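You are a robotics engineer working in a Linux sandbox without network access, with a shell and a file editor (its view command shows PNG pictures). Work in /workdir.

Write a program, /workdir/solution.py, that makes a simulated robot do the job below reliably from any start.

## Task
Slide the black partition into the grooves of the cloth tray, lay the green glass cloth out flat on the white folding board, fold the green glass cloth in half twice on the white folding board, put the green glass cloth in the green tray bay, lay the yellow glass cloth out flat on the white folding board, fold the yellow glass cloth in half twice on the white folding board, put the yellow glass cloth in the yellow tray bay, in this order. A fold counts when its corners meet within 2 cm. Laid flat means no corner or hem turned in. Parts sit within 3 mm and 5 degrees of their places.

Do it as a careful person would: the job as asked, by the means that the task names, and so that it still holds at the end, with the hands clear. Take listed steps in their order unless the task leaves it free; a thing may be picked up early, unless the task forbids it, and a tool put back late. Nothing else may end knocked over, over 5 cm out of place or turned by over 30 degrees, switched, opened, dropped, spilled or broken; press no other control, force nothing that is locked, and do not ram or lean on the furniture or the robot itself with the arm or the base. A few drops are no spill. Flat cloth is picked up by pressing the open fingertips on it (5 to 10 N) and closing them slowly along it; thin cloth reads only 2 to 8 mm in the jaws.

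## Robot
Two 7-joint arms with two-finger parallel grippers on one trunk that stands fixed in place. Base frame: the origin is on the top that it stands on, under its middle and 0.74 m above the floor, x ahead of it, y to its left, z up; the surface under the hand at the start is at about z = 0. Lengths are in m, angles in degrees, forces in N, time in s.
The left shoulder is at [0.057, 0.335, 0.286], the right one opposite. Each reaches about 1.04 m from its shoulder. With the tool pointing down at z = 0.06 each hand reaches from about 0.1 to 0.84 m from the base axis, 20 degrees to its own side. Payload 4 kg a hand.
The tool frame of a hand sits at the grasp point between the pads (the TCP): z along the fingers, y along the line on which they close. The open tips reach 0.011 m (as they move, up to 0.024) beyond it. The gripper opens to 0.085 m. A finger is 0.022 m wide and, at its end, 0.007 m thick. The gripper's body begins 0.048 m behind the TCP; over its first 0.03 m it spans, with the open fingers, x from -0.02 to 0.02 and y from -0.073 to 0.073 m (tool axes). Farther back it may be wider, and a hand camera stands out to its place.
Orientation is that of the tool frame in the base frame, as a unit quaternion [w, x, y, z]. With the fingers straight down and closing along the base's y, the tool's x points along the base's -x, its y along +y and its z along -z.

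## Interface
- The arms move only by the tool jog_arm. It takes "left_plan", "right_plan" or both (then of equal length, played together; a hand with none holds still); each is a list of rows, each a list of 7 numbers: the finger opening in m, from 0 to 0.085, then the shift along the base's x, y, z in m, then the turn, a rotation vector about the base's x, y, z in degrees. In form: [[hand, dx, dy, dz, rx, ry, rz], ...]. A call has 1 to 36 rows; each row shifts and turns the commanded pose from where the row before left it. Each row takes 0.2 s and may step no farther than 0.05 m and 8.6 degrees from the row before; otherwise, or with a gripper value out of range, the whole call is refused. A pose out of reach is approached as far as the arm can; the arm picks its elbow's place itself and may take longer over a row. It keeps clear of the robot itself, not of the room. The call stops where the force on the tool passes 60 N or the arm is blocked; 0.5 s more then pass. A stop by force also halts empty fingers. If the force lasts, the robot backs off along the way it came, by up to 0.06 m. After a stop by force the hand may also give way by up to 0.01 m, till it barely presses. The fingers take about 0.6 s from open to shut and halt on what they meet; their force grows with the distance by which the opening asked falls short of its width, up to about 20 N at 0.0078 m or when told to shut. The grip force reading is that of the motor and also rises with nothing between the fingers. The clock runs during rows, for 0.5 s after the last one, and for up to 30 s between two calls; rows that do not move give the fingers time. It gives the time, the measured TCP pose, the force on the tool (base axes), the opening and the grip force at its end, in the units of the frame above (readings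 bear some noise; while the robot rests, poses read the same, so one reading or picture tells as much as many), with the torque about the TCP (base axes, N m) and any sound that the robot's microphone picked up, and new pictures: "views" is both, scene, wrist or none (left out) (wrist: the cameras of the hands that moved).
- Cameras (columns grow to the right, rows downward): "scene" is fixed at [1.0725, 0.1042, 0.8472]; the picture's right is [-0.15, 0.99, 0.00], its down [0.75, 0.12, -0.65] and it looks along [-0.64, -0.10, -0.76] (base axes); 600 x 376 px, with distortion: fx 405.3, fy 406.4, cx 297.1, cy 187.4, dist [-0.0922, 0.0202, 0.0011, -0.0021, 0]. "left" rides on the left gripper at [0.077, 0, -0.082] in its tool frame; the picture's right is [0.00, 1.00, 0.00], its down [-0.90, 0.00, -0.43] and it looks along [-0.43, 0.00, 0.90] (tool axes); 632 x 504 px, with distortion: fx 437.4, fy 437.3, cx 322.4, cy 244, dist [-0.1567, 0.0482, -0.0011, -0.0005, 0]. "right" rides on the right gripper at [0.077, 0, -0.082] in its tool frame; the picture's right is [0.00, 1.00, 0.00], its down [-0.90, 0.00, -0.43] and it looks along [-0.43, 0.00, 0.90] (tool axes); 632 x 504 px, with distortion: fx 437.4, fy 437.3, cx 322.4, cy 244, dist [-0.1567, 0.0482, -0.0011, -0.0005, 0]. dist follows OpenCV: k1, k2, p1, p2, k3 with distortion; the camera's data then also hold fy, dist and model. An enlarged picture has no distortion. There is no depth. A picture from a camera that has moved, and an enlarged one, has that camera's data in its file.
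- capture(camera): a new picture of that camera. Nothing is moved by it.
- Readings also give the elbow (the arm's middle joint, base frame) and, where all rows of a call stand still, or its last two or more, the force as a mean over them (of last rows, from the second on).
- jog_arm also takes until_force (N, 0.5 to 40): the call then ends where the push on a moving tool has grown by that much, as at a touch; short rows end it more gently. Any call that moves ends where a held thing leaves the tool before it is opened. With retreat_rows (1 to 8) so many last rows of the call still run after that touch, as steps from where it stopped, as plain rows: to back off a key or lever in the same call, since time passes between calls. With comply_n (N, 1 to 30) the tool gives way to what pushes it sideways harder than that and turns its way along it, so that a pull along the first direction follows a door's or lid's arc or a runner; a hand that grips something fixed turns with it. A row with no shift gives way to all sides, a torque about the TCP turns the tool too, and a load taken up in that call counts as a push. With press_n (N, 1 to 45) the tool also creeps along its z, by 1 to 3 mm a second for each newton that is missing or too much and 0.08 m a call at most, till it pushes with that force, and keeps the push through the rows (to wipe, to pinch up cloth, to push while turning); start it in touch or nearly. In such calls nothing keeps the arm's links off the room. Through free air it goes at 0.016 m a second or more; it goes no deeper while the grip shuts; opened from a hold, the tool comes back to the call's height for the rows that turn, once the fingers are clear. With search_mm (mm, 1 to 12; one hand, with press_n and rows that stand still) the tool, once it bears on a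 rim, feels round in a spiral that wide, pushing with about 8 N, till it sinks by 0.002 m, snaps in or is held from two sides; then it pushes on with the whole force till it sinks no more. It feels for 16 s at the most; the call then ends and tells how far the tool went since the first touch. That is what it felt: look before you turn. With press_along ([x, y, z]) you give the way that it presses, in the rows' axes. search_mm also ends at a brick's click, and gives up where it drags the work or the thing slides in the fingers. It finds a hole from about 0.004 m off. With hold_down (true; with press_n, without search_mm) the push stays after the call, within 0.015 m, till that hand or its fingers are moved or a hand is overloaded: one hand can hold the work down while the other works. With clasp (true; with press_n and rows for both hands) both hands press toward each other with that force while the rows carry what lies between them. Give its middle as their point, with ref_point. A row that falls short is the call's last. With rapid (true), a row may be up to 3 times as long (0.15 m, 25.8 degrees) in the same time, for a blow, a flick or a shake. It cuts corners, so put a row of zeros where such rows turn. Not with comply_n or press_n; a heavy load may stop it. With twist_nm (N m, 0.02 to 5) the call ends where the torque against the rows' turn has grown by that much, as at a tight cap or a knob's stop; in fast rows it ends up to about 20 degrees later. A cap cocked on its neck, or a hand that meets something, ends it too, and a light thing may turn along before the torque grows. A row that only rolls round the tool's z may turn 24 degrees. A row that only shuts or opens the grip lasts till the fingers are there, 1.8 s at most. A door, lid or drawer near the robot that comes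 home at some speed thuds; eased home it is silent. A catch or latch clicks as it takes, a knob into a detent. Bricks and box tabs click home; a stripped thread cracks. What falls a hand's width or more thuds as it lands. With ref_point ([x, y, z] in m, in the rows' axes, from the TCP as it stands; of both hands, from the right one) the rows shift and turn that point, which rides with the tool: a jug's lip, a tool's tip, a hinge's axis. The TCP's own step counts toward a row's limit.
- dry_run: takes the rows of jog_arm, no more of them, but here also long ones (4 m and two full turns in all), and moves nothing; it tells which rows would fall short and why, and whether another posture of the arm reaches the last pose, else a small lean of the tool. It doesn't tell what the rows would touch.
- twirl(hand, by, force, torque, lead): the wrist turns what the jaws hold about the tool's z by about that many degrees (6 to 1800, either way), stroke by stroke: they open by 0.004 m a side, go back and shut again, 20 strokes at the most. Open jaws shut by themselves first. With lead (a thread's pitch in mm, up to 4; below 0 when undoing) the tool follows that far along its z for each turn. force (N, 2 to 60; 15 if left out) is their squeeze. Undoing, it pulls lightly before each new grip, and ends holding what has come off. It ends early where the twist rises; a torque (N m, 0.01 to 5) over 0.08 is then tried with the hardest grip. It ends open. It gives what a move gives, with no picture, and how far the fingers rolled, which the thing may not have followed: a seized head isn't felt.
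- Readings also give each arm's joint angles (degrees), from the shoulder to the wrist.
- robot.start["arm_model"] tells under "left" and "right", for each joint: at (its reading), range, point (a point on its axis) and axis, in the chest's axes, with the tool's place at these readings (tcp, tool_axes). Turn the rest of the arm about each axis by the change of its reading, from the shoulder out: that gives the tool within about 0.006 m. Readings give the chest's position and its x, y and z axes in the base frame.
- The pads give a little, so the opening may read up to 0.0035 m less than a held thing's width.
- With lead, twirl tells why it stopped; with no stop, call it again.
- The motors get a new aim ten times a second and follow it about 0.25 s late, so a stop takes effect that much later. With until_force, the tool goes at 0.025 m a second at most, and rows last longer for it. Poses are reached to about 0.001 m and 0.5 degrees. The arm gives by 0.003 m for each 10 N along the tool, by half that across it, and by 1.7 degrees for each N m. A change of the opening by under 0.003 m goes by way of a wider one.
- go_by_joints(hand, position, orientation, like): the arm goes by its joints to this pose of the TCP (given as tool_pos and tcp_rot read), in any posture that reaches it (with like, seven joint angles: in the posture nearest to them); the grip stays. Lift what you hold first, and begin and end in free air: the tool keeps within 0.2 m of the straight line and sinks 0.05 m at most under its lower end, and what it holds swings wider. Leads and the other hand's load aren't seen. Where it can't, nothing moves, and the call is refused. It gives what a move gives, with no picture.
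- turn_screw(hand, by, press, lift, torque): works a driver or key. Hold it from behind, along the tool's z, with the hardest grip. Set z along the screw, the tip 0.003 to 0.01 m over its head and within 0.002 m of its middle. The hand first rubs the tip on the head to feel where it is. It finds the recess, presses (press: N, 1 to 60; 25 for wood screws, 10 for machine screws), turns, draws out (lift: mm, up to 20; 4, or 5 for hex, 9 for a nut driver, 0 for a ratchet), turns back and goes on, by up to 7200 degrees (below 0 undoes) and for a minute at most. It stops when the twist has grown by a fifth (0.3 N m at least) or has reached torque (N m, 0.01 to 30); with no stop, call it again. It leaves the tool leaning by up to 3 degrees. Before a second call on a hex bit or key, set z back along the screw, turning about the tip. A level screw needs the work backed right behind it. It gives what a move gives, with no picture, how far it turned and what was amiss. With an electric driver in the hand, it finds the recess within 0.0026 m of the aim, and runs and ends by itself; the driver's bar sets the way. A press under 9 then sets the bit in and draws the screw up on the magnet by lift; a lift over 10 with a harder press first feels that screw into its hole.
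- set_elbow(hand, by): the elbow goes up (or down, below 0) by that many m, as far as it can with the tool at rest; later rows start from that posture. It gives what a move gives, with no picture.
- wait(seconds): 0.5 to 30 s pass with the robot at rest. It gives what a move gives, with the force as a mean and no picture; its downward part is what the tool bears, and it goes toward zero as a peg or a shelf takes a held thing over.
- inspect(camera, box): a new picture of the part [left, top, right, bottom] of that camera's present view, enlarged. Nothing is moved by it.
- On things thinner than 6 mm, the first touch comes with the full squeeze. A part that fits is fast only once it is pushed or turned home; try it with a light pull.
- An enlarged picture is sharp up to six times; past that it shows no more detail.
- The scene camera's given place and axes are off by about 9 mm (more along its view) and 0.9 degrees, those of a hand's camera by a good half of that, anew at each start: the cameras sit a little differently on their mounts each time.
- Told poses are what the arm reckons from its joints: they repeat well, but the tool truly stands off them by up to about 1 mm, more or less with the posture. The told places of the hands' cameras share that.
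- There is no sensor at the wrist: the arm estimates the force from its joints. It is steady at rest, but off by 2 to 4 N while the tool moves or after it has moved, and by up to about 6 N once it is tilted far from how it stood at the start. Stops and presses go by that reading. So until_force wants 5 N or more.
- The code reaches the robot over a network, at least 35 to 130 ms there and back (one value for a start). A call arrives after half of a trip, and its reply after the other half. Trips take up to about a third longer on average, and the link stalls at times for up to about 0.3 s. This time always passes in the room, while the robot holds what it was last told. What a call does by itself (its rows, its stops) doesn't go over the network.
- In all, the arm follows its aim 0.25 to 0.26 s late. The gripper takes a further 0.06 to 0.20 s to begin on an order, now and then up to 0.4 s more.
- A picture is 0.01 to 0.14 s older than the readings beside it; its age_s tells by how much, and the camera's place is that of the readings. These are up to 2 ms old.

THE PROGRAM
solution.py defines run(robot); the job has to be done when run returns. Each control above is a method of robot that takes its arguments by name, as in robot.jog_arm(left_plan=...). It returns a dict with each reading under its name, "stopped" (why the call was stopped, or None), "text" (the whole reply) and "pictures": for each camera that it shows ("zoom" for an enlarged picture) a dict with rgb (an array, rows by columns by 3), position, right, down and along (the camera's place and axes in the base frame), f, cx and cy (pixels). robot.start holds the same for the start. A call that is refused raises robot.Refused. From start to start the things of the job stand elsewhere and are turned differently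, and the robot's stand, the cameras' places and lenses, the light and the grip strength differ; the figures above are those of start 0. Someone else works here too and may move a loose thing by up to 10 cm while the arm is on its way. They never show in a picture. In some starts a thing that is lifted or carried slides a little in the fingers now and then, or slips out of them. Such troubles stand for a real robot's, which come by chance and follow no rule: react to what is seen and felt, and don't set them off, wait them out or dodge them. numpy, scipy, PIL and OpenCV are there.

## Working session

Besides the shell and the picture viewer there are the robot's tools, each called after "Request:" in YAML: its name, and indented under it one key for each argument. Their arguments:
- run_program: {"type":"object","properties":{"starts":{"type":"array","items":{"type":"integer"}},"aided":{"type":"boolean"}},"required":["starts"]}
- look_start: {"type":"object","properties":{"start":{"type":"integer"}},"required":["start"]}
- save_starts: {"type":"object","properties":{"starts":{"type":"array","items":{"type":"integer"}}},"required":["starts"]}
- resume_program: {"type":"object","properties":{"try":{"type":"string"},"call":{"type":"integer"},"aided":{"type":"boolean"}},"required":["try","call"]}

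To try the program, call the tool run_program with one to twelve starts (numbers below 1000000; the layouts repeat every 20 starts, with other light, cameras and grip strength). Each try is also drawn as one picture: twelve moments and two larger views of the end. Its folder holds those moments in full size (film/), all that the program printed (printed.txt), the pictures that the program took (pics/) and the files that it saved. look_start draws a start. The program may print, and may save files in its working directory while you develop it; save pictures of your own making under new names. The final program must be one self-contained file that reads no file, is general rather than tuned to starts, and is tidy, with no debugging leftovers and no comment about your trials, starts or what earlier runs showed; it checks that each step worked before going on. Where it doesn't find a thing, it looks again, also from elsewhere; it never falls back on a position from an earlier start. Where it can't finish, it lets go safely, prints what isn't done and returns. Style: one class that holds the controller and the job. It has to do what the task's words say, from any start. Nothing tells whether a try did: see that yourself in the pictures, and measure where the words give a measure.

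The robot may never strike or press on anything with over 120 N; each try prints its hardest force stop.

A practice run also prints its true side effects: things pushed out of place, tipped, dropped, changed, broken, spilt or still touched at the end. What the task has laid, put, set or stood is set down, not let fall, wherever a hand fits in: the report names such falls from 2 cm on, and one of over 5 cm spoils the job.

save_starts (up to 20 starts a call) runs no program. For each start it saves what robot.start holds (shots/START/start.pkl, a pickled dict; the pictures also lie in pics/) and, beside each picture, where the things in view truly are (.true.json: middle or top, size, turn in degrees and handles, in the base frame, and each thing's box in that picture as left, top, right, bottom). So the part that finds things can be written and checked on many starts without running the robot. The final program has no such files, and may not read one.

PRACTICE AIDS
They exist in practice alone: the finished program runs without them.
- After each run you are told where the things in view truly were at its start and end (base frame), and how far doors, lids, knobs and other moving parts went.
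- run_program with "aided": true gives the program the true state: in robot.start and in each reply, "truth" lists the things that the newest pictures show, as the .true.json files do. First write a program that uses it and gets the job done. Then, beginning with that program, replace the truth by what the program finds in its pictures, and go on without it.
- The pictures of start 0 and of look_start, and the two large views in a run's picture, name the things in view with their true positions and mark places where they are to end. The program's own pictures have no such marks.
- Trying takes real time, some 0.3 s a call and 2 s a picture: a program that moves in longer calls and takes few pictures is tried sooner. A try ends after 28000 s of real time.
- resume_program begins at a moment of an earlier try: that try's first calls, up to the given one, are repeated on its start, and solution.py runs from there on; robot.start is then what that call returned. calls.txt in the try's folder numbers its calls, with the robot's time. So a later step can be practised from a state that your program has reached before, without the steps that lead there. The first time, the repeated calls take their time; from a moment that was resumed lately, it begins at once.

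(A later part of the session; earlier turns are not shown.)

```bash
cd /workdir/dev; cat e28.py r13.py resume_state.py says.sh; ./says.sh 054 | cut -c1-2600 | head -40
```

```text
def run(robot):
    s = Dev(robot); s.cap = 1000; guarded(s, lambda s: s.work())
class V(Dev):
    colour = 'yellow'; stepwise = True
def body(s):
    seen = s.find_cloth('yellow')
    doubled = s.fold_once(s.square_up(seen))
    folded = doubled and s.fold_twice(doubled)
    if folded: s.say('store', s.store(folded))
def run(robot):
    s = resumed(robot, V); s.cap = 420; guarded(s, body)
def resumed(robot, cls=None):
    robot.start.setdefault('arm_model', {'left': {'point': [[0.06, 0.33, -0.1283], [0.0574, 0.3347, 0.0], [0.1523, 0.3936, 0.1784], [0.2476, 0.4419, 0.3598], [0.401, 0.316, 0.2959], [0.4802, 0.2543, 0.2619], [0.4801, 0.2544, 0.0945]]}, 'right': {'point': [[0.06, -0.33, -0.1283], [0.0596, -0.3354, 0.0], [0.1301, -0.3476, 0.198], [0.1976, -0.3484, 0.3973], [0.3523, -0.2191, 0.3441], [0.4326, -0.1558, 0.3163], [0.4327, -0.1557, 0.1488]]}})
    robot.start['pictures'] = robot.capture(camera='scene')['pictures']
    s = (cls or Dev)(robot); s.mount = {h: np.array(v) for h, v in {'left': [0.003225861719089489, 0.0011895971689189853, 0.008824508130366823, -0.001500686749846192, -0.0009256982896733956, -0.0012087497397882201], 'scene': [-0.015053080471259375, -0.001553392639462759, -0.010317039166928199, -0.007805660352424945, 0.009803423103055226, -0.0005306022307257514], 'right': [-0.002841645102253734, -0.003659928651876768, 0.005964606124718655, -0.0052816149462752635, 0.0011593268000008742, 0.006564422585783302]}.items()}; s.board = np.array([0.48461785893763243, 0.10410171665192706, -0.0036154507160217854]); s.tray = np.array([0.46964684051294314, 0.41444477216541936, -0.11479032416253637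])
    s.stand = np.array([0.26933104918090467, 0.12951390078682162, -0.12915165422079827]); s.edge = 0.213; s.overseen = True; s.cap = 1e9; s.log('edge', s.edge)
    for h in HANDS:
        if s.grip[h] < 0.012: s.grip[h] = 0.0
    return s
#!/bin/bash
# usage: says.sh runnum [t0 [t1]]
for d in $(ls -d /workdir/runs/$1_start* | sort -V); do echo -n "== ${d##*start}: "; awk -v a=${2:-0} -v b=${3:-99999} '/ SAY | NOTE |STRAIGHTEN/{t=$2; sub(/t=/,"",t); sub(/\]/,"",t); if (t+0>=a && t+0<=b) {$1="";$2=int(t); print}}' $d/log.txt | grep -v "changed by as much" | sed 's/ SAY//; s/hand out of reach, approached as far as the arm can//; s/; the commanded pose is now the measured one//; s/  */ /g' | cut -c1-170 | tr '\n' ';'; echo; done
== 312:  47 calib True board [1.1 0.2] tray [0.8 0.3] edge 0.213 overseen True; 62 plate [0.3206 0.1296 0.0538] standing 0.84 [0.32, 0.13, 0.03]; 88 slid True 0.0029; 95 partition True [0.521, 0.416, 0.034]; 98 g 0.34/0.36; 113 pinch r2.9; 125 tail d320 m0.99 a86 [117 162]; 125 join [ 92 -98]; 136 pinch l2.5; 157 STRAIGHTEN set l; 159 apex? [(249, np.float64(0.6)), (225, np.float64(0.3)), (274, np.float64(0.2))]; 159 join [ 8 67]; 169 pinch l2.1; 169 lay -1; 187 g 0.57/0.62; 202 MISS l0.4 r3.2; 211 g 0.65/0.69; 228 MISS l0.0 r2.9; 237 g 0.70/0.74; 254 pinch l2.5 r2.5; 254 lay 1; 257 NOTE ['stopped in row 15 (left hand): the held thing left the tool']; 268 STRAIGHTEN go_ r; 273 g 0.29/0.31; 287 pinch r4.0; 301 tail d221 m0.93 a85 [90 54]; 311 STRAIGHTEN set r; 320 pinch l2.1; 333 join [ -4 -56]; 349 pinch r2.1; 349 lay -1; 371 g 0.89/0.89 [235 275 274 274] [2 6 0 4] [1. 0.5 0.9 0.7] in [-3, 12, -4, -3]; 371 drag 1.0; 383 g 0.87/0.89 [239 269 267 269] [3 4 1 3] [1. 0.5 0.8 0.5] in [-3, 8, -5, -4]; 383 drag -1; 395 g 0.88/0.91 [231 277 278 273] [4 2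 4 4] [0.9 0.6 0.9 0.6] in [-2, 12, -4, -3]; 412 NOTE ['stopped in row 2 (right hand): the held thing left the tool']; 412 MISS l2.9 r0.4; 423 g 0.87/0.88 [225 265 264 269] [4 1 3 2] [0.9 1. 0.8 0.4] in [-2, 14, -3, -2]; 439 MISS l3.2 r0.0; 450 g 0.86/0.88 [229 253 263 269] [5 3 3 4] [0.8 0.7 0.8 0. ] in [-3, 10, -4, -3]; 463 pinch l2.1 r2.1; 463 lay 1; 480 g 0.79/0.79; 493 MISS l2.9 r0.0; 501 g 0.85/0.87 [259 264 268 198] [1 1 1 1] [0.7 0.9 0.9 0.5] in [24, -2, -4, 8]; 514 MISS l1.1 r2.1; 523 g 0.88/0.9 [267 272 278 209] [ 2 2 5 10] [0.6 0.9 0.4 0. ] in [24, -3, -4, 12]; 539 MISS l4.0 r0.0; 547 g 0.87/0.88 [261 273 273 209] [1 0 3 8] [0.3 0.9 1. 0.1] in [17, -2, -5, 11]; 563 MISS l3.2 r0.0; 572 g 0.86/0.88 [260 258 271 208] [2 1 1 7] [0.2 0.8 0.9 0.1] in [16, -2, -3, 12]; 582 pinch l2.9 r2.1; 582 lay 1; 599 g 0.83/0.85 [275 266 244 190] [5 0 1 4] [0. 0.9 0.8 0. ] in [20, -3, -4, 15]; 611 pinch l2.9 r3.6; 611 lay 1; 629 g 0.82/0.83 [273 270 275 177] [ 0 0 2 19] [0.4 0.9 0.8 0. ] in [29, -3, -4, 11]; 639 MISS r0.0; 648 g 0.87/0.89 [261 273 276 215] [ 1 0 6 21] [0.4 0.8 0.8 0. ] in [13, -3, -4, 14]; 660 MISS l2.5 r0.0; 668 g 0.87/0.9 [256 274 248 221] [1 1 2 7] [0.5 0.9 0.7 0. ] in [10, -3, -3, 15]; 679 MISS l2.1 r0.0; 679 NOTE ['stopped in row 1 (right hand): the held thing left the tool']; 687 g 0.85/0.86 [234 230 269 206] [1 1 1 7] [0.4 0. 0.8 0.1] in [12, -3, -3, 9]; 697 pinch r2.5; 710 tail d283 m0.57 a74 [ 57 186]; 710 join [ 74 -117]; 721 pinch l2.5; 739 STRAIGHTEN set l; 741 apex? [(282, np.float64(0.8)), (
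== 313:  52 calib True board [-0.7 0.1] tray [-0.4 0.2] edge 0.213 overseen True; 67 plate [ 0.3196 0.1301 -0.137 ] standing 0.85 [0.32, 0.13, 0.03]; 91 slid True 0.0029; 97 partition True [0.519, 0.415, 0.034]; 100 STRAIGHTEN set l; 103 g 0.34/0.36; 114 pinch r2.3; 126 tail d307 m0.98 a85 [ 99 171]; 126 join [ 81 -86]; 141 pinch l1.6; 143 NOTE ['stopped in row 7 (left hand): the held thing left the tool']; 156 g 0.37/0.41; 172 pinch r2.9; 184 tail d326 m0.66 a79 [162 66]; 184 join [84 -3]; 195 pinch l2.3; 210 apex? [(173, np.float64(0.9)), (226, np.float64(0.7)), (256, np.float64(0.4)), (26, np.float64(0.1)), (74, np.float64(0.1))]; 210 join [ 19 -40]; 220 MISS l0.0; 229 STRAIGHTEN go_ r; 233 g 0.48/0.48; 248 MISS l0.0 r2.9; 255 g 0.48/0.5; 270 pinch r2.9; 281 tail d220 m0.27 a74 [48 66]; 291 low agreement 0.41; 291 MISS l52.0; 297 g 0.32/0.35; 307 pinch r3.6; 319 join [-10 -19]; 329 pinch l2.3; 329 lay -1; 348 g 0.61/0.64; 362 MISS l0.0 r2.3; 371 g 0.64/0.67; 383 NOTE ['stopped in row 3 (left hand): the held thing left the tool']; 383 MISS l0.0 r2.3; 387 NOTE ['right : row 8 (row 8: joint 4 at its end (1 is at the shoulder); short by 0.009 m and 0.0 degrees)']; 396 g 0.67/0.71; 407 pinch l2.3 r2.3; 407 lay 1; 423 g 0.67/0.68; 433 MISS l2.3 r0.0; 442 g 0.70/0.71; 452 pinch l3.2; 465 join [-32 -64]; 475 pinch r2.3; 475 lay -1; 495 g 0.92/0.95 [273 274 227 268] [0 1 5 1] [0.8 1. 0.7 0.5] in [-1, -3, -2, -2]; 506 pinch l2.0 r2.3; 506 lay 1; 523 g 0.94/0.96 [270 254 265 276] [0 2 5 2] [0.9 0.6 0.8 0.9] in [-2, -3, -3, -2]; 523 drag 1; 536 g 0.99/1.0 [273 281 264 276] [0 1 5 1] [0.8 1. 0.9 0.8] in [-1, -3, -3, -1]; 536 P flat 0:(-121 -137 8) 1:(-122 131 7) 2:(160 136 6) 3:(157 -138 11) |; 536 diag 2.8; 536 P square 0:(-121 -137 8) 1:(-122 131 7) 2:(160 136 6) 3:(157 -138 11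) |; 536 line [18.2 -2.4] 89.8; 548 pinch l2.3 r2.3; 549 P ridge 0:(-79 -139 6) 1:(-83 130 7) 2:(121 135 7) 3:(117 -138 9) | l(19 131 54)o2.3 r(18 -127 54)o2.3; 549 mis l [ 0.1 -6. ] span 191; 549 mis r [-0.7 -0.4] span 187; 556 P laid 0:(118 -143 9) 1:(122 132 6) 2:(120 134 9) 3:(118 -136 14) | l(0 130 15)o2.3 r(1 -130 15)o2.3; 559 P released 0:(117 -143 9) 1:(121 132 6) 2:(119 134 9) 3:(117 -135 14) | l(-30 130 66)o22.3 r(-31 -130 67)o22.3; 562 g 0.50/0.52; 562 P strip 0:(117 -143 9) 1:(121 132 6) 2:(119 134 9) 3:(117 -135 14) |; 562 fold1 [143 285] [[0, 8, 5], [-2, 2, 3]]; 562 line [119.3 -4.1] -0.4; 578 pinch l4.3 r3.6; 579 P ridge 0:(109 -108 12) 1:(117 99 6) 2:(114 100 8) 3:(113 -86 12) | l(100 -4 52)o4.3 r(20 -4 57)o3.6; 579 mis l [-2.3 5.6] span 198; 590 P laid 0:(126 -4 14) 1:(124
== 314:  49 calib True board [-0.2 0.1] tray [-0.3 0.1] edge 0.213 overseen True; 62 plate [0.3197 0.1801 0.0028] standing 0.88 [0.32, 0.18, 0.03]; 87 slid True 0.0027; 93 partition True [0.52, 0.465, 0.034]; 97 g 0.34/0.36; 112 pinch r2.3; 125 join [ 30 -137]; 139 pinch l2.7; 139 lay -1; 159 g 0.79/0.81; 170 pinch l2.1 r2.1; 170 lay 1; 185 g 0.95/0.97 [269 271 270 256] [2 0 1 2] [0.5 0.7 0.6 0.9] in [-3, -3, -3, -2]; 185 drag 1; 199 g 0.99/1.0 [271 271 270 279] [1 0 0 1] [0.9 0.6 0.4 0.9] in [-1, -3, -3, -1]; 199 P flat 0:(-121 142 6) 1:(-121 -131 6) 2:(159 -135 9) 3:(158 138 6) |; 199 diag -6.5; 199 P square 0:(-121 142 6) 1:(-121 -131 6) 2:(159 -135 9) 3:(158 138 6) |; 199 line [19. 2.6] 90.1; 211 pinch l2.3 r2.3; 212 P ridge 0:(-82 143 6) 1:(-82 -132 6) 2:(122 -133 7) 3:(115 139 6) | l(19 125 56)o2.3 r(19 -132 54)o2.3; 212 mis l [3.5 4.4] span 185; 212 mis r [0.6 2.4] span 193; 219 P laid 0:(120 151 6) 1:(122 -128 6) 2:(120 -129 10) 3:(116 140 8) | l(0 131 15)o2.3 r(1 -130 15)o2.3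; 222 P released 0:(120 148 6) 1:(122 -130 6) 2:(119 -131 10) 3:(116 138 9) | l(-30 131 67)o22.5 r(-30 -130 67)o22.5; 226 STRAIGHTEN go_ r; 230 g 0.50/0.52; 230 P strip 0:(120 148 6) 1:(122 -130 6) 2:(119 -131 10) 3:(116 138 9) |; 230 fold1 [145 289] [[-4, -10, 3], [-3, -1, 4]]; 230 line [120.3 7.1] 0.5; 246 pinch l4.8 r3.2; 247 P ridge 0:(127 98 6) 1:(117 -95 6) 2:(112 -92 11) 3:(116 94 8) | l(101 7 53)o4.8 r(18 6 55)o3.2; 247 mis l [-10.7 10.9] span 181; 258 g 0.44/0.46; 258 P strip 0:(141 120 6) 1:(130 -103 6) 2:(130 -98 9) 3:(130 119 8) |; 258 fold1 [147 269] [[-11, -1, 2], [0, 5, 3]]; 258 pull 32; 267 NOTE ['stopped in row 2 (left hand): the held thing left the tool']; 270 g 0.32/0.35; 272 g 0.32/0.35; 284 MISS r0.0; 294 g 0.37/0.4; 306 MISS r0.0; 315 g 0.39/0.43; 326 pinch r2.3; 337 tail d225 m0.70 a82 [39 39]; 352 pinch l3.2; 364 tail d230 m0.95 a83 [81 93]; 375 STRAIGHTEN set l; 389 pinch r2.1; 402 join [-46 36]; 416 pinch l3.2; 416 lay -1; 435 g 0.82/0.85 [272 205 241 216] [2 1 1 2] [1. 0.8 0.7 0. ] in [-1, -3, 1, 29]; 446 pinch l2.3 r2.1; 446 lay 1; 463 g 0.96/0.99 [271 257 259 273] [3 2 3 1] [0.9 0.8 0.8 1. ] in [0, -2, -3, -3]; 463 drag -1.0; 475 g 0.99/1.0 [266 269 272 275] [2 1 4 2] [0.9 0.8 0.8 1. ] in [-1, -2, -3, -2]; 475 P flat 0:(-136 138 6) 1:(-139 -136 6) 2:(138 -145 8) 3:(137 122 7) |; 475 diag -16.8; 475 pull 13; 486 g 0.98/1.0 [272 273 273 276] [2 0 4 4] [0.9 1. 0.9 1. ] in [-1, -3, -3, -2]; 486 P square 0:(-133 133 6) 1:(-144 -141 6) 2:(132 -148 7) 3:(141 125 7) |; 486 line [-0.7 -8.5] 88.0; 503 pinch l2.3 r2.7; 504 P ridge 0:(-97 128 6) 1:(-76 -147 
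== 315:  47 calib True board [0.5 0.2] tray [0.5 0. ] edge 0.214 overseen True; 61 plate [ 0.3203 0.1299 -0.02 ] standing 0.82 [0.32, 0.13, 0.03]; 86 slid True 0.0029; 93 partition True [0.52, 0.415, 0.034]; 96 STRAIGHTEN set l; 99 g 0.34/0.35; 109 pinch r2.5; 121 tail d211 m0.49 a75 [ 36 117]; 138 pinch l2.5; 151 join [16 60]; 166 pinch r2.9; 166 lay -1; 188 STRAIGHTEN set r; 191 g 0.30/0.35; 205 pinch r2.9; 216 tail d201 m0.38 a75 [30 33]; 236 pinch l5.8; 249 tail d201 m0.61 a81 [63 42]; 260 STRAIGHTEN go_ l; 273 pinch r3.6; 286 tail d249 m0.92 a82 [ 69 132]; 294 STRAIGHTEN go_ r; 300 g 0.37/0.4; 314 pinch r4.7; 327 tail d230 m0.64 a80 [87 33]; 337 STRAIGHTEN set r; 348 pinch l2.5; 361 tail d330 m0.51 a75 [ 69 129]; 361 NOJOIN [107 -19]; 381 pinch l2.9; 393 tail d335 m0.71 a76 [144 90]; 393 join [114 5]; 405 pinch r2.5; 422 STRAIGHTEN set r; 425 apex? [(293, np.float64(0.6)), (253, np.float64(0.5)), (13, np.float64(0.1))]; 425 join [115 -90]; 435 pinch r2.9; 435 lay -1; 452 g 0.46/0.5; 457 STRAIGHTEN set l; 466 MISS r1.1; 475 STRAIGHTEN set r; 478 g 0.47/0.5; 489 pinch r2.5; 501 tail d241 m0.27 a110 [57 93]; 523 pinch l3.2; 537 tail d225 m0.52 a79 [ 24 117]; 547 STRAIGHTEN go_ l; 565 pinch r2.5; 577 tail d239 m0.58 a94 [24 51]; 585 STRAIGHTEN go_ r; 590 g 0.36/0.4; 601 pinch r2.5; 613 tail d262 m0.55 a88 [18 33]; 622 STRAIGHTEN go_ r; 638 pinch l3.2; 651 tail d279 m0.88 a84 [51 66]; 661 STRAIGHTEN set l; 674 pinch r4.3; 688 join [ -7 -10]; 703 MISS l1.4; 712 STRAIGHTEN set r; 718 g 0.46/0.48; 729 pinch r2.9; 740 tail d230 m0.03 a61 [ 21 108]; 757 pinch l8.6; 770 tail d300 m0.53 a80 [ 24 156]; 770 join [ 60 -39]; 781 pinch r2.5; 798 apex? [(166, np.float64(1.0)), (193, np.float64(0.6)), (231, np.float64(0.4))]; 798 join [13 49]; 802 NOTE ['right : row 9 (row 9: the arm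 would meet the other arm; short by 0.049 m and 1.0 degrees)']; 803 NOTE ['right : row 1 (row 1: the arm would meet the other arm; short by 0.027 m and 1.0 degrees)']; 803 STRAIGHTEN set r; 803 STRAIGHTEN go_ r; 812 NOTE ['right : row 9 (row 9: the arm would meet the other arm; short by 0.047 m and 1.0 degrees)']; 813 NOTE ['right : row 1 (row 1: the arm would meet the other arm; short by 0.025 m and 1.0 degrees)']; 813 MISS r51.8; 824 g 0.44/0.44; 835 pinch l7.9; 847 tail d282 m0.90 a82 [84 75]; 869 pinch r3.2; 882 NOJOIN [ -6 -157]; 882 tail d296 m0.27 a100 [21 24]; 890 STRAIGHTEN go_ r; 906 pinch l4.3; 918 tail d263 m0.03 a60 [147 57]; 929 g 0.43/0.46; 945 pinch l2.9; 957 tail d192 m0.16 a112 [33 27]; 967 STRAIGHTEN go_ l; 983 pinch r2.9; 995 tail d280 m0.33 a70 [45 30]; 1003 CAP;
== 316:  4 STRAIGHTEN set l; 57 calib True board [-1. 0.9] tray [-0.6 0.6] edge 0.213 overseen False; 75 plate [ 0.2193 0.1806 -0.1223] standing 0.83 [0.22, 0.18, 0.03]; 101 slid True 0.0029; 108 partition True [0.42, 0.465, 0.034]; 111 STRAIGHTEN set l; 114 g 0.33/0.36; 129 pinch r2.3; 143 join [ -3 -50]; 158 pinch l3.2; 158 lay -1; 181 STRAIGHTEN go_ r; 185 g 0.42/0.47; 196 pinch r2.0; 210 tail d320 m0.08 a57 [ 75 105]; 220 STRAIGHTEN set r; 235 pinch l2.9; 248 join [ 9 52]; 264 pinch r2.3; 264 lay -1; 284 g 0.70/0.74; 300 pinch l2.3 r2.0; 300 lay 1; 316 g 0.96/1.0 [274 268 268 264] [2 2 0 5] [0.8 1. 0.1 0.8] in [-2, -3, 0, -2]; 316 drag -1; 329 g 0.97/0.99 [270 269 277 270] [3 2 2 5] [0.8 0.8 0.8 0.9] in [-1, -4, -1, -2]; 329 P flat 0:(-149 141 6) 1:(126 130 6) 2:(125 -142 12) 3:(-148 -133 6) |; 329 diag -18.7; 329 pull 14; 341 g 0.94/0.97 [271 267 274 269] [2 4 2 5] [0.6 0.5 0.7 1. ] in [-2, -4, -1, -2]; 341 P square 0:(-145 130 7) 1:(126 129 6) 2:(115 -143 12) 3:(-156 -142 6) |; 341 line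 [-15.9 -6. ] 88.0; 358 pinch l2.3 r2.3; 359 P ridge 0:(-110 134 6) 1:(89 128 6) 2:(78 -147 12) 3:(-121 -141 6) | l(-11 110 56)o2.3 r(-21 -138 55)o2.3; 359 mis l [ 0.4 -0.4] span 186; 359 mis r [0.1 0.9] span 189; 367 P laid 0:(121 146 6) 1:(118 146 8) 2:(118 -131 14) 3:(119 -133 6) | l(0 127 15)o2.3 r(-0 -127 15)o2.3; 370 P released 0:(121 146 6) 1:(118 145 8) 2:(118 -131 14) 3:(119 -133 6) | l(-17 124 74)o22.3 r(-30 -127 67)o22.3; 373 g 0.49/0.51; 373 P strip 0:(121 146 6) 1:(118 145 8) 2:(118 -131 14) 3:(119 -133 6) |; 373 fold1 [143 285] [[-3, -1, 2], [-1, 2, 8]]; 373 line [119.9 7.5] -0.0; 390 pinch l4.9 r4.1; 391 P ridge 0:(114 111 6) 1:(112 110 8) 2:(133 -75 14) 3:(134 -70 6) | l(103 7 55)o4.9 r(20 8 57)o4.1; 391 mis l [ 20.7 -17.6] span 176; 408 STRAIGHTEN go_ r; 412 g 0.46/0.49; 412 P strip 0:(130 138 6) 1:(127 137 8) 2:(140 -108 11) 3:(143 -86 6) |; 412 fold1 [144 272] [[-3, -1, 2], [-3, -22, 5]]; 412 pull 20; 421 NOTE ['stopped in row 2 (left hand): the held thing left the tool']; 423 NOTE ['stopped in row 7 (left hand): the arm was blocked']; 428 g 0.23/0.23; 430 g 0.23/0.23; 445 pinch r3.2; 457 tail d257 m0.77 a87 [36 81]; 477 pinch l2.9; 490 tail d343 m0.79 a80 [ 51 132]; 490 join [122 -50]; 505 pinch r2.3; 521 apex? [(202, np.float64(0.9)), (329, np.float64(0.7)), (207, np.float64(0.6))]; 521 join [12 24]; 531 pinch r2.3; 531 lay -1; 549 g 0.82/0.86 [275 244 257 273] [ 1 1 26 3] [0.8 0.9 0. 1. ] in [-5, -2, -1, -2]; 560 MISS l2.3 r1.2; 568 g 0.82/0.86 [277 241 244 268] [ 3 1 14 2] [0.4 0.9 0. 0.9] in [-5, -2, -2, -3]; 579 MISS l2.3 r0.0; 589 g 0.84/0.8
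< truncated 1538 characters >2, 4, 1]]; 241 line [120.7 -7.4] 0.5; 256 pinch l3.6 r3.6; 258 P ridge 0:(138 -86 7) 1:(130 -88 6) 2:(118 94 6) 3:(121 89 7) | l(98 -7 56)o3.6 r(12 -8 59)o3.6; 258 mis l [ 19.2 -15.9] span 172; 273 g 0.42/0.45; 273 P strip 0:(145 -106 8) 1:(139 -107 6) 2:(136 93 6) 3:(138 80 7) |; 273 fold1 [153 265] [[6, 1, 2], [2, -13, 1]]; 273 pull 42; 282 NOTE ['stopped in row 2 (left hand): the held thing left the tool']; 284 NOTE ['stopped in row 6 (left hand): the arm was blocked']; 289 g 0.58/0.59; 291 g 0.58/0.59; 301 NOTE ['stopped in row 1 (right hand): the held thing left the tool']; 307 pinch l4.4 r2.3; 307 lay -1; 327 g 0.93/0.96 [277 248 270 271] [ 0 3 15 2] [0.5 1. 0. 0.8] in [-4, -3, -1, -1]; 338 pinch l2.3 r2.1; 338 lay 1; 354 g 0.98/1.0 [274 258 269 271] [3 2 4 2] [0.5 0.8 0.3 0.9] in [-3, -4, 0, -1]; 354 drag -1; 366 g 0.99/1.0 [271 266 278 269] [2 1 5 1] [0.5 0.8 0.6 0.9] in [-3, -3, -1, -1]; 366 P flat 0:(128 -144 6) 1:(-147 -137 6) 2:(-143 139 12) 3:(128 126 6) |; 366 diag -13.5; 366 pull 11; 378 g 0.99/1.0 [279 272 276 269] [2 1 4 2] [0.7 
== 318:  45 calib True board [-0.1 -0.3] tray [ 0. -0.1] edge 0.213 overseen True; 59 plate [ 0.3203 0.1293 -0.0879] standing 0.86 [0.32, 0.13, 0.03]; 82 slid True 0.0027; 89 partition True [0.52, 0.415, 0.034]; 92 STRAIGHTEN set l; 94 g 0.34/0.36; 104 pinch r2.3; 116 tail d317 m0.99 a86 [135 159]; 116 join [ 89 -109]; 132 pinch l2.3; 148 STRAIGHTEN set l; 152 apex? [(264, np.float64(0.9)), (224, np.float64(0.3)), (125, np.float64(0.3)), (104, np.float64(0.3))]; 152 join [42 91]; 161 pinch l3.4; 161 lay -1; 178 g 0.54/0.58; 193 MISS l0.0 r3.4; 202 g 0.57/0.61; 213 MISS l0.0 r3.0; 222 g 0.58/0.61; 238 MISS l0.0 r4.9; 248 STRAIGHTEN go_ r; 253 g 0.57/0.6; 264 pinch l4.6 r1.9; 264 lay -1; 284 STRAIGHTEN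 set r; 286 g 0.65/0.67; 302 pinch l1.9 r2.7; 302 lay -1; 322 STRAIGHTEN set r; 325 g 0.92/0.94 [273 228 272 274] [0 8 1 4] [0.9 0. 0.3 0.9] in [0, -1, -2, -1]; 340 pinch l2.3 r1.9; 340 lay -1; 359 STRAIGHTEN set r; 362 g 0.95/0.96 [268 269 265 269] [4 1 2 6] [0.2 0.2 0.7 0.6] in [0, -3, -2, -2]; 362 drag 1; 375 g 0.97/1.0 [274 275 268 269] [5 1 3 4] [0. 0.5 0.5 0.8] in [0, -3, -2, 0]; 387 pinch l2.3 r2.3; 387 lay -1; 405 g 0.93/0.95 [269 277 269 244] [4 1 1 2] [0.1 0.5 0.9 1. ] in [0, -3, -3, -1]; 405 drag 1; 417 g 0.98/1.0 [272 274 272 274] [6 1 2 4] [0. 0.4 0.8 1. ] in [0, -3, -3, -1]; 433 pinch l2.3 r2.3; 433 lay -1; 452 g 0.98/1.0 [270 271 274 277] [6 1 1 3] [0. 0.5 0.5 1. ] in [0, -3, -2, -1]; 452 drag 1; 465 g 0.99/1.0 [273 274 274 278] [6 1 2 3] [0. 0.5 0.5 1. ] in [0, -3, -2, -1]; 480 MISS l0.0 r2.3; 490 g 0.94/0.95 [268 267 241 272] [6 4 1 2] [0. 0.9 0.9 1. ] in [0, -5, -2, -1]; 490 drag -1.0; 502 g 0.97/0.98 [263 268 276 278] [6 2 3 2] [0.1 0.9 0.9 1. ] in [-1, -3, -2, -1]; 502 drag 1; 515 g 0.99/1.0 [274 274 273 279] [7 4 4 2] [0. 1. 0.8 1. ] in [0, -2, -2, 0]; 526 MISS l1.5 r2.3; 535 g 0.96/0.97 [272 278 255 277] [7 5 2 2] [0.1 0. 0.9 1. ] in [0, -3, -2, -1]; 535 drag -1.0; 546 g 0.98/0.99 [267 276 275 279] [7 5 2 3] [0.1 0.9 0.8 1. ] in [0, -3, -2, -1]; 557 pinch l1.9 r1.9; 557 lay -1; 576 STRAIGHTEN set r; 579 g 0.98/1.0 [278 266 278 274] [5 1 1 7] [0.9 0.8 1. 0.5] in [-3, -2, -3, 0]; 579 P flat 0:(146 -144 6) 1:(-127 -143 6) 2:(-138 127 6) 3:(133 134 7) |; 579 diag -10.2; 579 pull 10; 590 g 0.98/0.99 [281 270 279 273] [4 3 1 8] [0.9 0.7 1. 0.4] in [-2, -1, -3, 0]; 590 P square 0:(143 -140 6) 1:(-127 -145 6) 2:(-137 126 6) 3:(136 138 7) |; 590 line [ 3.9 -5.3] 91.5; 602 pinch l2.3 r2.3; 603 P ridge 0:(109 -130 6) 1:(-91 -141 6) 2:(-102 129 6) 3:(66 144 6)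 | l(1 127 54)o2.3 r(6 -126 55)o2.3; 603 mis l [35. -8.8] span 160; 611 g 0.79/0.81; 626 MI
== 319:  50 calib True board [-0.2 -0.9] tray [-0.5 -0.3] edge 0.213 overseen True; 64 plate [ 0.2695 0.1305 -0.0299] standing 0.86 [0.27, 0.13, 0.03]; 77 NOTE ['stopped in row 3 (left hand): the held thing left the tool']; 83 partition False [0.453, 0.133, 0.007]; 92 plate [0.4522 0.1335 0.2297] tilt 1 1.0 [0.453, 0.133, 0.007]; 141 slid False 0.0029; 157 slid False 0.0029; 174 slid False 0.0029; 187 slid False 0.0; 188 NOTE ['stopped in row 1 (left hand): the held thing left the tool']; 188 partition False [0.47, 0.369, 0.055]; 238 STRAIGHTEN go_ l; 247 END;
== 320:  47 calib True board [-0.4 0. ] tray [-0.8 0. ] edge 0.213 overseen True; 62 plate [ 0.3193 0.1302 -0.0687] standing 0.84 [0.32, 0.13, 0.03]; 88 slid True 0.0028; 95 partition True [0.519, 0.415, 0.034]; 99 g 0.34/0.36; 110 pinch r2.4; 122 tail d317 m0.98 a85 [123 162]; 122 join [ 89 -93]; 134 MISS l0.0; 144 g 0.49/0.53; 161 pinch r2.4; 174 NOJOIN [ 5 -169]; 174 tail d279 m0.14 a71 [ 33 183]; 183 STRAIGHTEN go_ r; 195 pinch l3.2; 206 tail d281 m0.98 a85 [111 102]; 206 join [71 22]; 224 pinch r3.6; 242 STRAIGHTEN set r; 244 apex? [(266, np.float64(1.0)), (56, np.float64(0.6)), (214, np.float64(0.3))]; 244 join [118 -58]; 256 pinch r3.2; 256 lay -1; 274 g 0.34/0.39; 285 pinch r2.4; 296 NOJOIN [ 0 -155]; 296 tail d302 m0.78 a80 [ 87 153]; 296 join [ 69 -64]; 307 pinch l2.4; 324 apex? [(221, np.float64(0.5)), (204, np.float64(0.3))]; 324 join [15 46]; 335 pinch l2.0; 335 lay -1; 351 g 0.71/0.75; 367 MISS l2.8 r0.0; 377 g 0.76/0.8; 389 MISS l0.0 r2.4; 399 g 0.83/0.86 [270 194 265 270] [4 1 2 1] [0.9 0.4 0.5 0.9] in [-5, -1, 14, -2]; 407 NOTE ['stopped in row 9 (right hand): the held thing left the tool']; 411 MISS l0.0 r2.0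; 420 g 0.83/0.87 [266 203 279 267] [2 2 1 5] [1. 0.3 0.3 0.2] in [-4, 0, 33, -2]; 432 MISS l2.4 r0.0; 441 g 0.85/0.9 [262 217 267 270] [0 0 2 3] [1. 0.3 0.7 0.7] in [-7, -1, 11, -2]; 456 MISS l0.4 r2.4; 460 NOTE ['left : row 8 (row 8: joint 4 at its end (1 is at the shoulder); short by 0.008 m and 0.0 degrees)']; 462 NOTE ['left : row 2 (row 2: joint 4 at its end (1 is at the shoulder); short by 0.011 m and 0.0 degrees)']; 466 g 0.87/0.93 [272 219 259 217] [0 1 1 1] [0. 0.5 0.2 0.7] in [-32, -2, 3, -3]; 482 pinch l2.8 r2.0; 482 lay -1; 503 g 0.87/0.89 [272 264 197 251] [2 3 1 1] [0.8 0.9 0.7 0. ] in [-3, -3, -1, 44]; 514 pinch r2.4; 526 tail d311 m0.39 a105 [156 39]; 526 join [ 90 -28]; 537 pinch l2.4; 554 apex? [(260, np.float64(0.6)), (40, np.float64(0.5)), (223, np.float64(0.4)), (39, np.float64(0.2))]; 554 join [85 82]; 565 pinch l4.0; 565 lay -1; 584 STRAIGHTEN set r; 587 g 0.55/0.58; 599 MISS l0.0 r2.4; 609 g 0.61/0.64; 621 pinch l1.6 r2.4; 621 lay 1; 639 STRAIGHTEN go_ r; 644 g 0.96/0.99 [244 263 268 267] [4 0 1 1] [0.8 0.6 0.8 1. ] in [-3, 8, -3, -2]; 644 drag 1.0; 657 g 0.97/0.99 [271 278 266 268] [2 9 0 1] [0.8 0.5 0.8 1. ] in [-4, -3, -3, -1]; 657 drag -1; 669 g 0.98/1.0 [269 278 276 272] [2 8 1 2] [0.9 0.3 0.8 1. ] in [-3, -3, -2, -2]; 669 P flat 0:(137 143 6) 1:(-138 138 7) 2:(-136 -139 6) 3:(141 -126 6) |; 669 diag 9.2; 669 pull 9; 681 g 0.97/1.0 [272 278 276 272] [2 6 5 2] [1. 0.4 0.9 1. ] in [-3, -2, -2, -2]; 681 P 
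== 321:  49 calib True board [0.6 1.7] tray [0.5 2.1] edge 0.214 overseen True; 63 plate [0.3203 0.131 0.1629] standing 0.85 [0.32, 0.13, 0.03]; 88 slid True 0.0028; 95 partition True [0.521, 0.415, 0.034]; 98 g 0.34/0.36; 114 pinch r2.8; 126 tail d288 m0.96 a84 [81 84]; 143 pinch l2.4; 156 tail d351 m0.27 a77 [ 42 189]; 170 pinch l2.4; 184 tail d318 m0.84 a85 [45 48]; 192 g 0.50/0.54; 209 pinch r2.8; 221 tail d351 m0.96 a86 [ 78 174]; 221 join [125 -77]; 236 pinch l2.8; 254 STRAIGHTEN set l; 258 apex? []; 266 STRAIGHTEN go_ r; 271 g 0.72/0.74; 286 pinch l2.4; 298 tail d259 m0.69 a79 [78 48]; 320 pinch r2.8; 334 tail d345 m0.59 a79 [ 30 105]; 334 join [127 -28]; 350 pinch l3.2; 371 STRAIGHTEN set l; 373 apex? [(339, np.float64(0.8)), (50, np.float64(0.5)), (211, np.float64(0.4))]; 373 join [82 27]; 388 pinch l3.2; 388 lay -1; 406 g 0.43/0.47; 421 pinch l4.8; 433 tail d273 m0.22 a70 [78 42]; 439 NOTE ['stopped in row 2 (left hand): the held thing left the tool']; 444 STRAIGHTEN set l; 458 pinch r2.8; 472 tail d330 m0.06 a57 [36 30]; 487 pinch l2.4; 499 join [ 17 -63]; 509 pinch r2.4; 509 lay -1; 530 g 0.65/0.68; 542 MISS l2.4 r0.0; 552 g 0.64/0.67; 563 pinch l2.4 r2.4; 563 lay 1; 581 g 0.84/0.86 [228 265 235 272] [14 1 0 5] [0. 0.9 0.6 0.1] in [-1, -1, -1, 22]; 592 pinch l2.4 r2.0; 592 lay -1; 612 g 0.99/0.99 [279 272 279 270] [6 4 2 1] [0.6 0.8 1. 1. ] in [-2, -1, -2, -3]; 612 P flat 0:(139 153 6) 1:(-137 141 7) 2:(-123 -137 8) 3:(142 -123 6) |; 612 diag 6.2; 612 P square 0:(139 153 6) 1:(-137 141 7) 2:(-123 -137 8) 3:(142 -123 6) |; 612 line [6.1 8.9] 91.8; 628 pinch l2.4 r2.4; 629 P ridge 0:(101 154 6) 1:(-101 141 7) 2:(-86 -136 9) 3:(114 -121 6) | l(2 133 55)o2.4 r(10 -126 53)o2.4; 629 mis l [-0.1 -6.1] span 192; 629 mis r [ 2.7 -9.5] span 191; 637 P laid 0:(118 148 6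) 1:(119 143 6) 2:(119 -134 6) 3:(119 -129 8) | l(0 131 15)o2.4 r(1 -131 15)o2.4; 640 P released 0:(118 148 6) 1:(119 143 6) 2:(118 -134 6) 3:(119 -129 8) | l(-31 130 67)o22.4 r(-31 -131 68)o21.6; 643 STRAIGHTEN go_ r; 647 g 0.50/0.52; 647 P strip 0:(118 148 6) 1:(119 143 6) 2:(118 -134 6) 3:(119 -129 8) |; 647 fold1 [144 289] [[1, -5, 0], [1, 5, 2]]; 647 line [119.9 8.2] 0.1; 664 pinch l3.6 r3.6; 666 P ridge 0:(111 112 7) 1:(110 112 6) 2:(112 -94 6) 3:(113 -88 8) | l(104 9 55)o3.6 r(19 8 55)o3.6; 666 mis l [ 3.9 -1.1] span 194; 677 P laid 0:(116 -8 6) 1:(121 -12 6) 2:(124 -7 7) 3:(104 4 7) | l(1 -16 15)o3.6 r(-0 -104 20)o3.6; 680 P released 0:(116 -8 6) 1:(122 -12 6) 2:(125 -7 7) 3:(104 5 7) | l(-39 -17 61)o21.6 r(-32 -141 56)o21.6; 686 g 0.26/0.28; 686 fold2 [148 157] max 25 [[-1, -3, 0
== 322:  53 calib True board [-0.1 1.1] tray [0.3 0.9] edge 0.213 overseen False; 68 plate [ 0.3198 0.1307 -0.0274] standing 0.85 [0.32, 0.13, 0.03]; 92 slid True 0.0028; 99 partition True [0.521, 0.415, 0.034]; 103 g 0.34/0.36; 114 pinch r2.3; 128 tail d258 m0.86 a85 [87 48]; 145 MISS l1.2; 155 g 0.37/0.41; 166 pinch r1.6; 180 join [ 69 -91]; 194 pinch l2.1; 194 lay -1; 213 g 0.64/0.67; 228 MISS l1.2 r2.8; 237 g 0.68/0.71; 252 pinch l2.3 r2.3; 252 lay 1; 269 g 0.96/0.98 [270 265 272 270] [1 2 3 1] [0.3 0.9 1. 0.8] in [-4, 0, -1, -3]; 269 drag -1; 281 g 0.98/1.0 [269 276 276 273] [0 2 4 2] [0.7 1. 1. 0.7] in [-3, 0, -1, -3]; 281 P flat 0:(-137 -141 6) 1:(-137 136 7) 2:(139 139 10) 3:(141 -128 6) |; 281 diag 11.1; 281 pull 10; 293 g 0.98/1.0 [272 276 273 275] [1 1 6 2] [0.8 1. 1. 0.8] in [-3, 0, -1, -3]; 293 P square 0:(-132 -137 6) 1:(-136 136 7) 2:(137 139 11) 3:(147 -132 6) |; 293 line [4.3 2.9] 91.3; 304 pinch l2.3 r2.3; 305 P ridge 0:(-96 -138 6) 1:(-99 137 7) 2:(103 137 10) 3:(104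 -133 6) | l(2 132 55)o2.3 r(7 -119 54)o2.3; 305 mis l [-0.5 2.4] span 193; 305 mis r [-5.8 -1.4] span 187; 312 P laid 0:(123 -146 6) 1:(117 132 6) 2:(119 127 13) 3:(115 -142 8) | l(0 127 16)o2.3 r(1 -128 15)o2.3; 316 P released 0:(123 -146 6) 1:(117 132 6) 2:(119 127 13) 3:(115 -142 8) | l(-29 127 68)o22.3 r(-30 -128 68)o22.3; 320 STRAIGHTEN go_ r; 325 g 0.49/0.52; 325 P strip 0:(123 -146 6) 1:(117 132 6) 2:(119 127 13) 3:(115 -142 8) |; 325 fold1 [147 284] [[-8, 4, 2], [2, -5, 7]]; 325 line [123.5 -7.3] 0.1; 346 pinch l3.9 r2.8; 347 P ridge 0:(120 -111 6) 1:(117 96 6) 2:(114 87 12) 3:(119 -89 7) | l(106 -7 52)o3.9 r(25 -8 55)o2.8; 347 mis l [ 0.3 -1.4] span 194; 358 P laid 0:(128 -13 10) 1:(123 -12 9) 2:(112 -13 6) 3:(103 -8 11) | l(1 -18 17)o3.7 r(0 -102 20)o2.8; 361 P released 0:(129 -13 10) 1:(124 -12 8) 2:(113 -12 6) 3:(106 -8 11) | l(-39 -18 62)o21.6 r(-34 -138 55)o22.1; 368 g 0.26/0.28; 370 fold2 [141 152] max 24 [[-5, -1, -3], [6, -1, -1], [11, -2, 1], [-12, 3, 2]]; 370 P fold2 0:(129 -13 10) 1:(124 -12 8) 2:(113 -12 6) 3:(106 -8 11) |; 385 g 0.26/0.28; 385 round [140 152] max 21 [[-1, 6, -3], [0, -6, -1], [0, -11, 1], [1, 10, 2]]; 385 P round 0:(145 -44 10) 1:(145 -39 8) 2:(144 -27 6) 3:(146 -23 11) |; 401 pinch l2.1; 412 g 0.27/0.28; 412 round [141 157] max 26 [[-2, 13, -2], [1, -8, -1], [2, -13, 1], [-1, 9, 3]]; 412 P round 0:(165 -32 9) 1:(164 -27 7) 2:(161 -6 6) 3:(162 -10 11) |; 432 pinch l2.3; 440 g 0.27/0.28; 440 round [141 160] max 30 [[2, -8, -2], [-4, 14, -2], [3, -15, 1], [-2, 10, 4]]; 440 P round 0:(182 -21 9) 1:(181 -14 6) 2:(175 8 6) 3:(177 4 12) |; 
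== 323:  45 calib True board [-0.4 0.8] tray [-0.1 0.9] edge 0.213 overseen True; 52 plate [ 0.3196 0.1307 -0.0763] standing 0.83 [0.32, 0.13, 0.03]; 76 slid True 0.0029; 83 partition True [0.52, 0.415, 0.034]; 86 g 0.33/0.36; 97 pinch r2.3; 109 tail d281 m0.98 a85 [84 90]; 125 pinch l2.3; 138 tail d337 m0.07 a70 [24 30]; 148 STRAIGHTEN set l; 159 pinch r2.9; 172 tail d296 m0.72 a90 [39 33]; 180 STRAIGHTEN go_ r; 185 g 0.41/0.45; 199 pinch r4.4; 211 tail d214 m0.40 a72 [87 42]; 221 STRAIGHTEN set r; 234 pinch l3.1; 247 tail d287 m0.71 a89 [45 30]; 256 STRAIGHTEN set l; 266 pinch r2.9; 277 tail d319 m0.50 a94 [ 24 189]; 277 join [ 91 -94]; 292 pinch l2.9; 309 STRAIGHTEN set l; 312 apex? [(252, np.float64(0.7)), (285, np.float64(0.5)), (69, np.float64(0.4))]; 312 join [-68 -38]; 326 pinch l2.1; 326 lay -1; 343 STRAIGHTEN set r; 345 g 0.92/0.94 [271 240 265 262] [2 2 6 1] [1. 0.4 0.5 0.8] in [-3, -1, -2, -2]; 345 drag 1; 358 g 0.96/0.99 [276 259 268 267] [3 1 4 1] [0.9 0.2 0.9 0.9] in [-4, -2, -2, -3]; 358 drag -1; 370 g 0.98/0.99 [275 267 276 274] [4 2 4 2] [0.9 0.4 1. 0.9] in [-3, -1, -1, -3]; 370 P flat 0:(-149 136 6) 1:(121 133 6) 2:(127 -139 6) 3:(-149 -140 6) |; 370 diag -4.4; 370 P square 0:(-149 136 6) 1:(121 133 6) 2:(127 -139 6) 3:(-149 -140 6) |; 370 line [-13. -1.7] 90.6; 382 pinch l2.3 r2.3; 383 P ridge 0:(-110 136 7) 1:(83 133 6) 2:(89 -140 6) 3:(-109 -140 6) | l(-14 121 55)o2.3 r(-11 -135 56)o2.3; 383 mis l [-2.4 4.8] span 182; 383 mis r [0.9 2. ] span 186; 390 P laid 0:(118 143 6) 1:(116 136 8) 2:(119 -133 8) 3:(121 -134 6) | l(0 129 15)o2.3 r(-0 -130 16)o2.3; 393 P released 0:(118 143 6) 1:(116 136 8) 2:(119 -133 8) 3:(121 -134 6) | l(-31 129 67)o22.4 r(-30 -131 69)o22.4; 397 g 0.50/0.52; 397 P strip 0:(118 143 6) 1:(116 136 8) 2:(119 -133 8) 3:(121 -134 6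) |; 397 fold1 [144 284] [[-2, -7, 2], [-2, 1, 2]]; 397 line [119. 5.5] 0.4; 418 pinch l3.6 r4.4; 419 P ridge 0:(118 107 6) 1:(115 99 8) 2:(134 -79 7) 3:(133 -89 6) | l(103 6 52)o3.6 r(18 5 56)o4.4; 419 mis l [ 8. -12.1] span 185; 429 g 0.45/0.47; 429 P strip 0:(132 124 6) 1:(129 116 8) 2:(136 -99 7) 3:(136 -103 6) |; 429 fold1 [144 273] [[-3, -8, 2], [0, 4, 1]]; 429 pull 29; 437 NOTE ['stopped in row 2 (left hand): the held thing left the tool']; 439 NOTE ['stopped in row 7 (left hand): the arm was blocked']; 442 STRAIGHTEN set l; 444 STRAIGHTEN go_ l; 453 g 0.42/0.43; 453 P strip 0:(-118 -49 9) 1:(-28 -77 6) 2:(-95 -266 5) 3:(-123 -237 23) |; 453 fold1 [165 269] [[-90, 28, 3], [-28, 29, 18]]; 453 pull 27; 461 NOTE ['stopped in row 2 (left hand): the held thing left the tool']; 468 g 0.50
```

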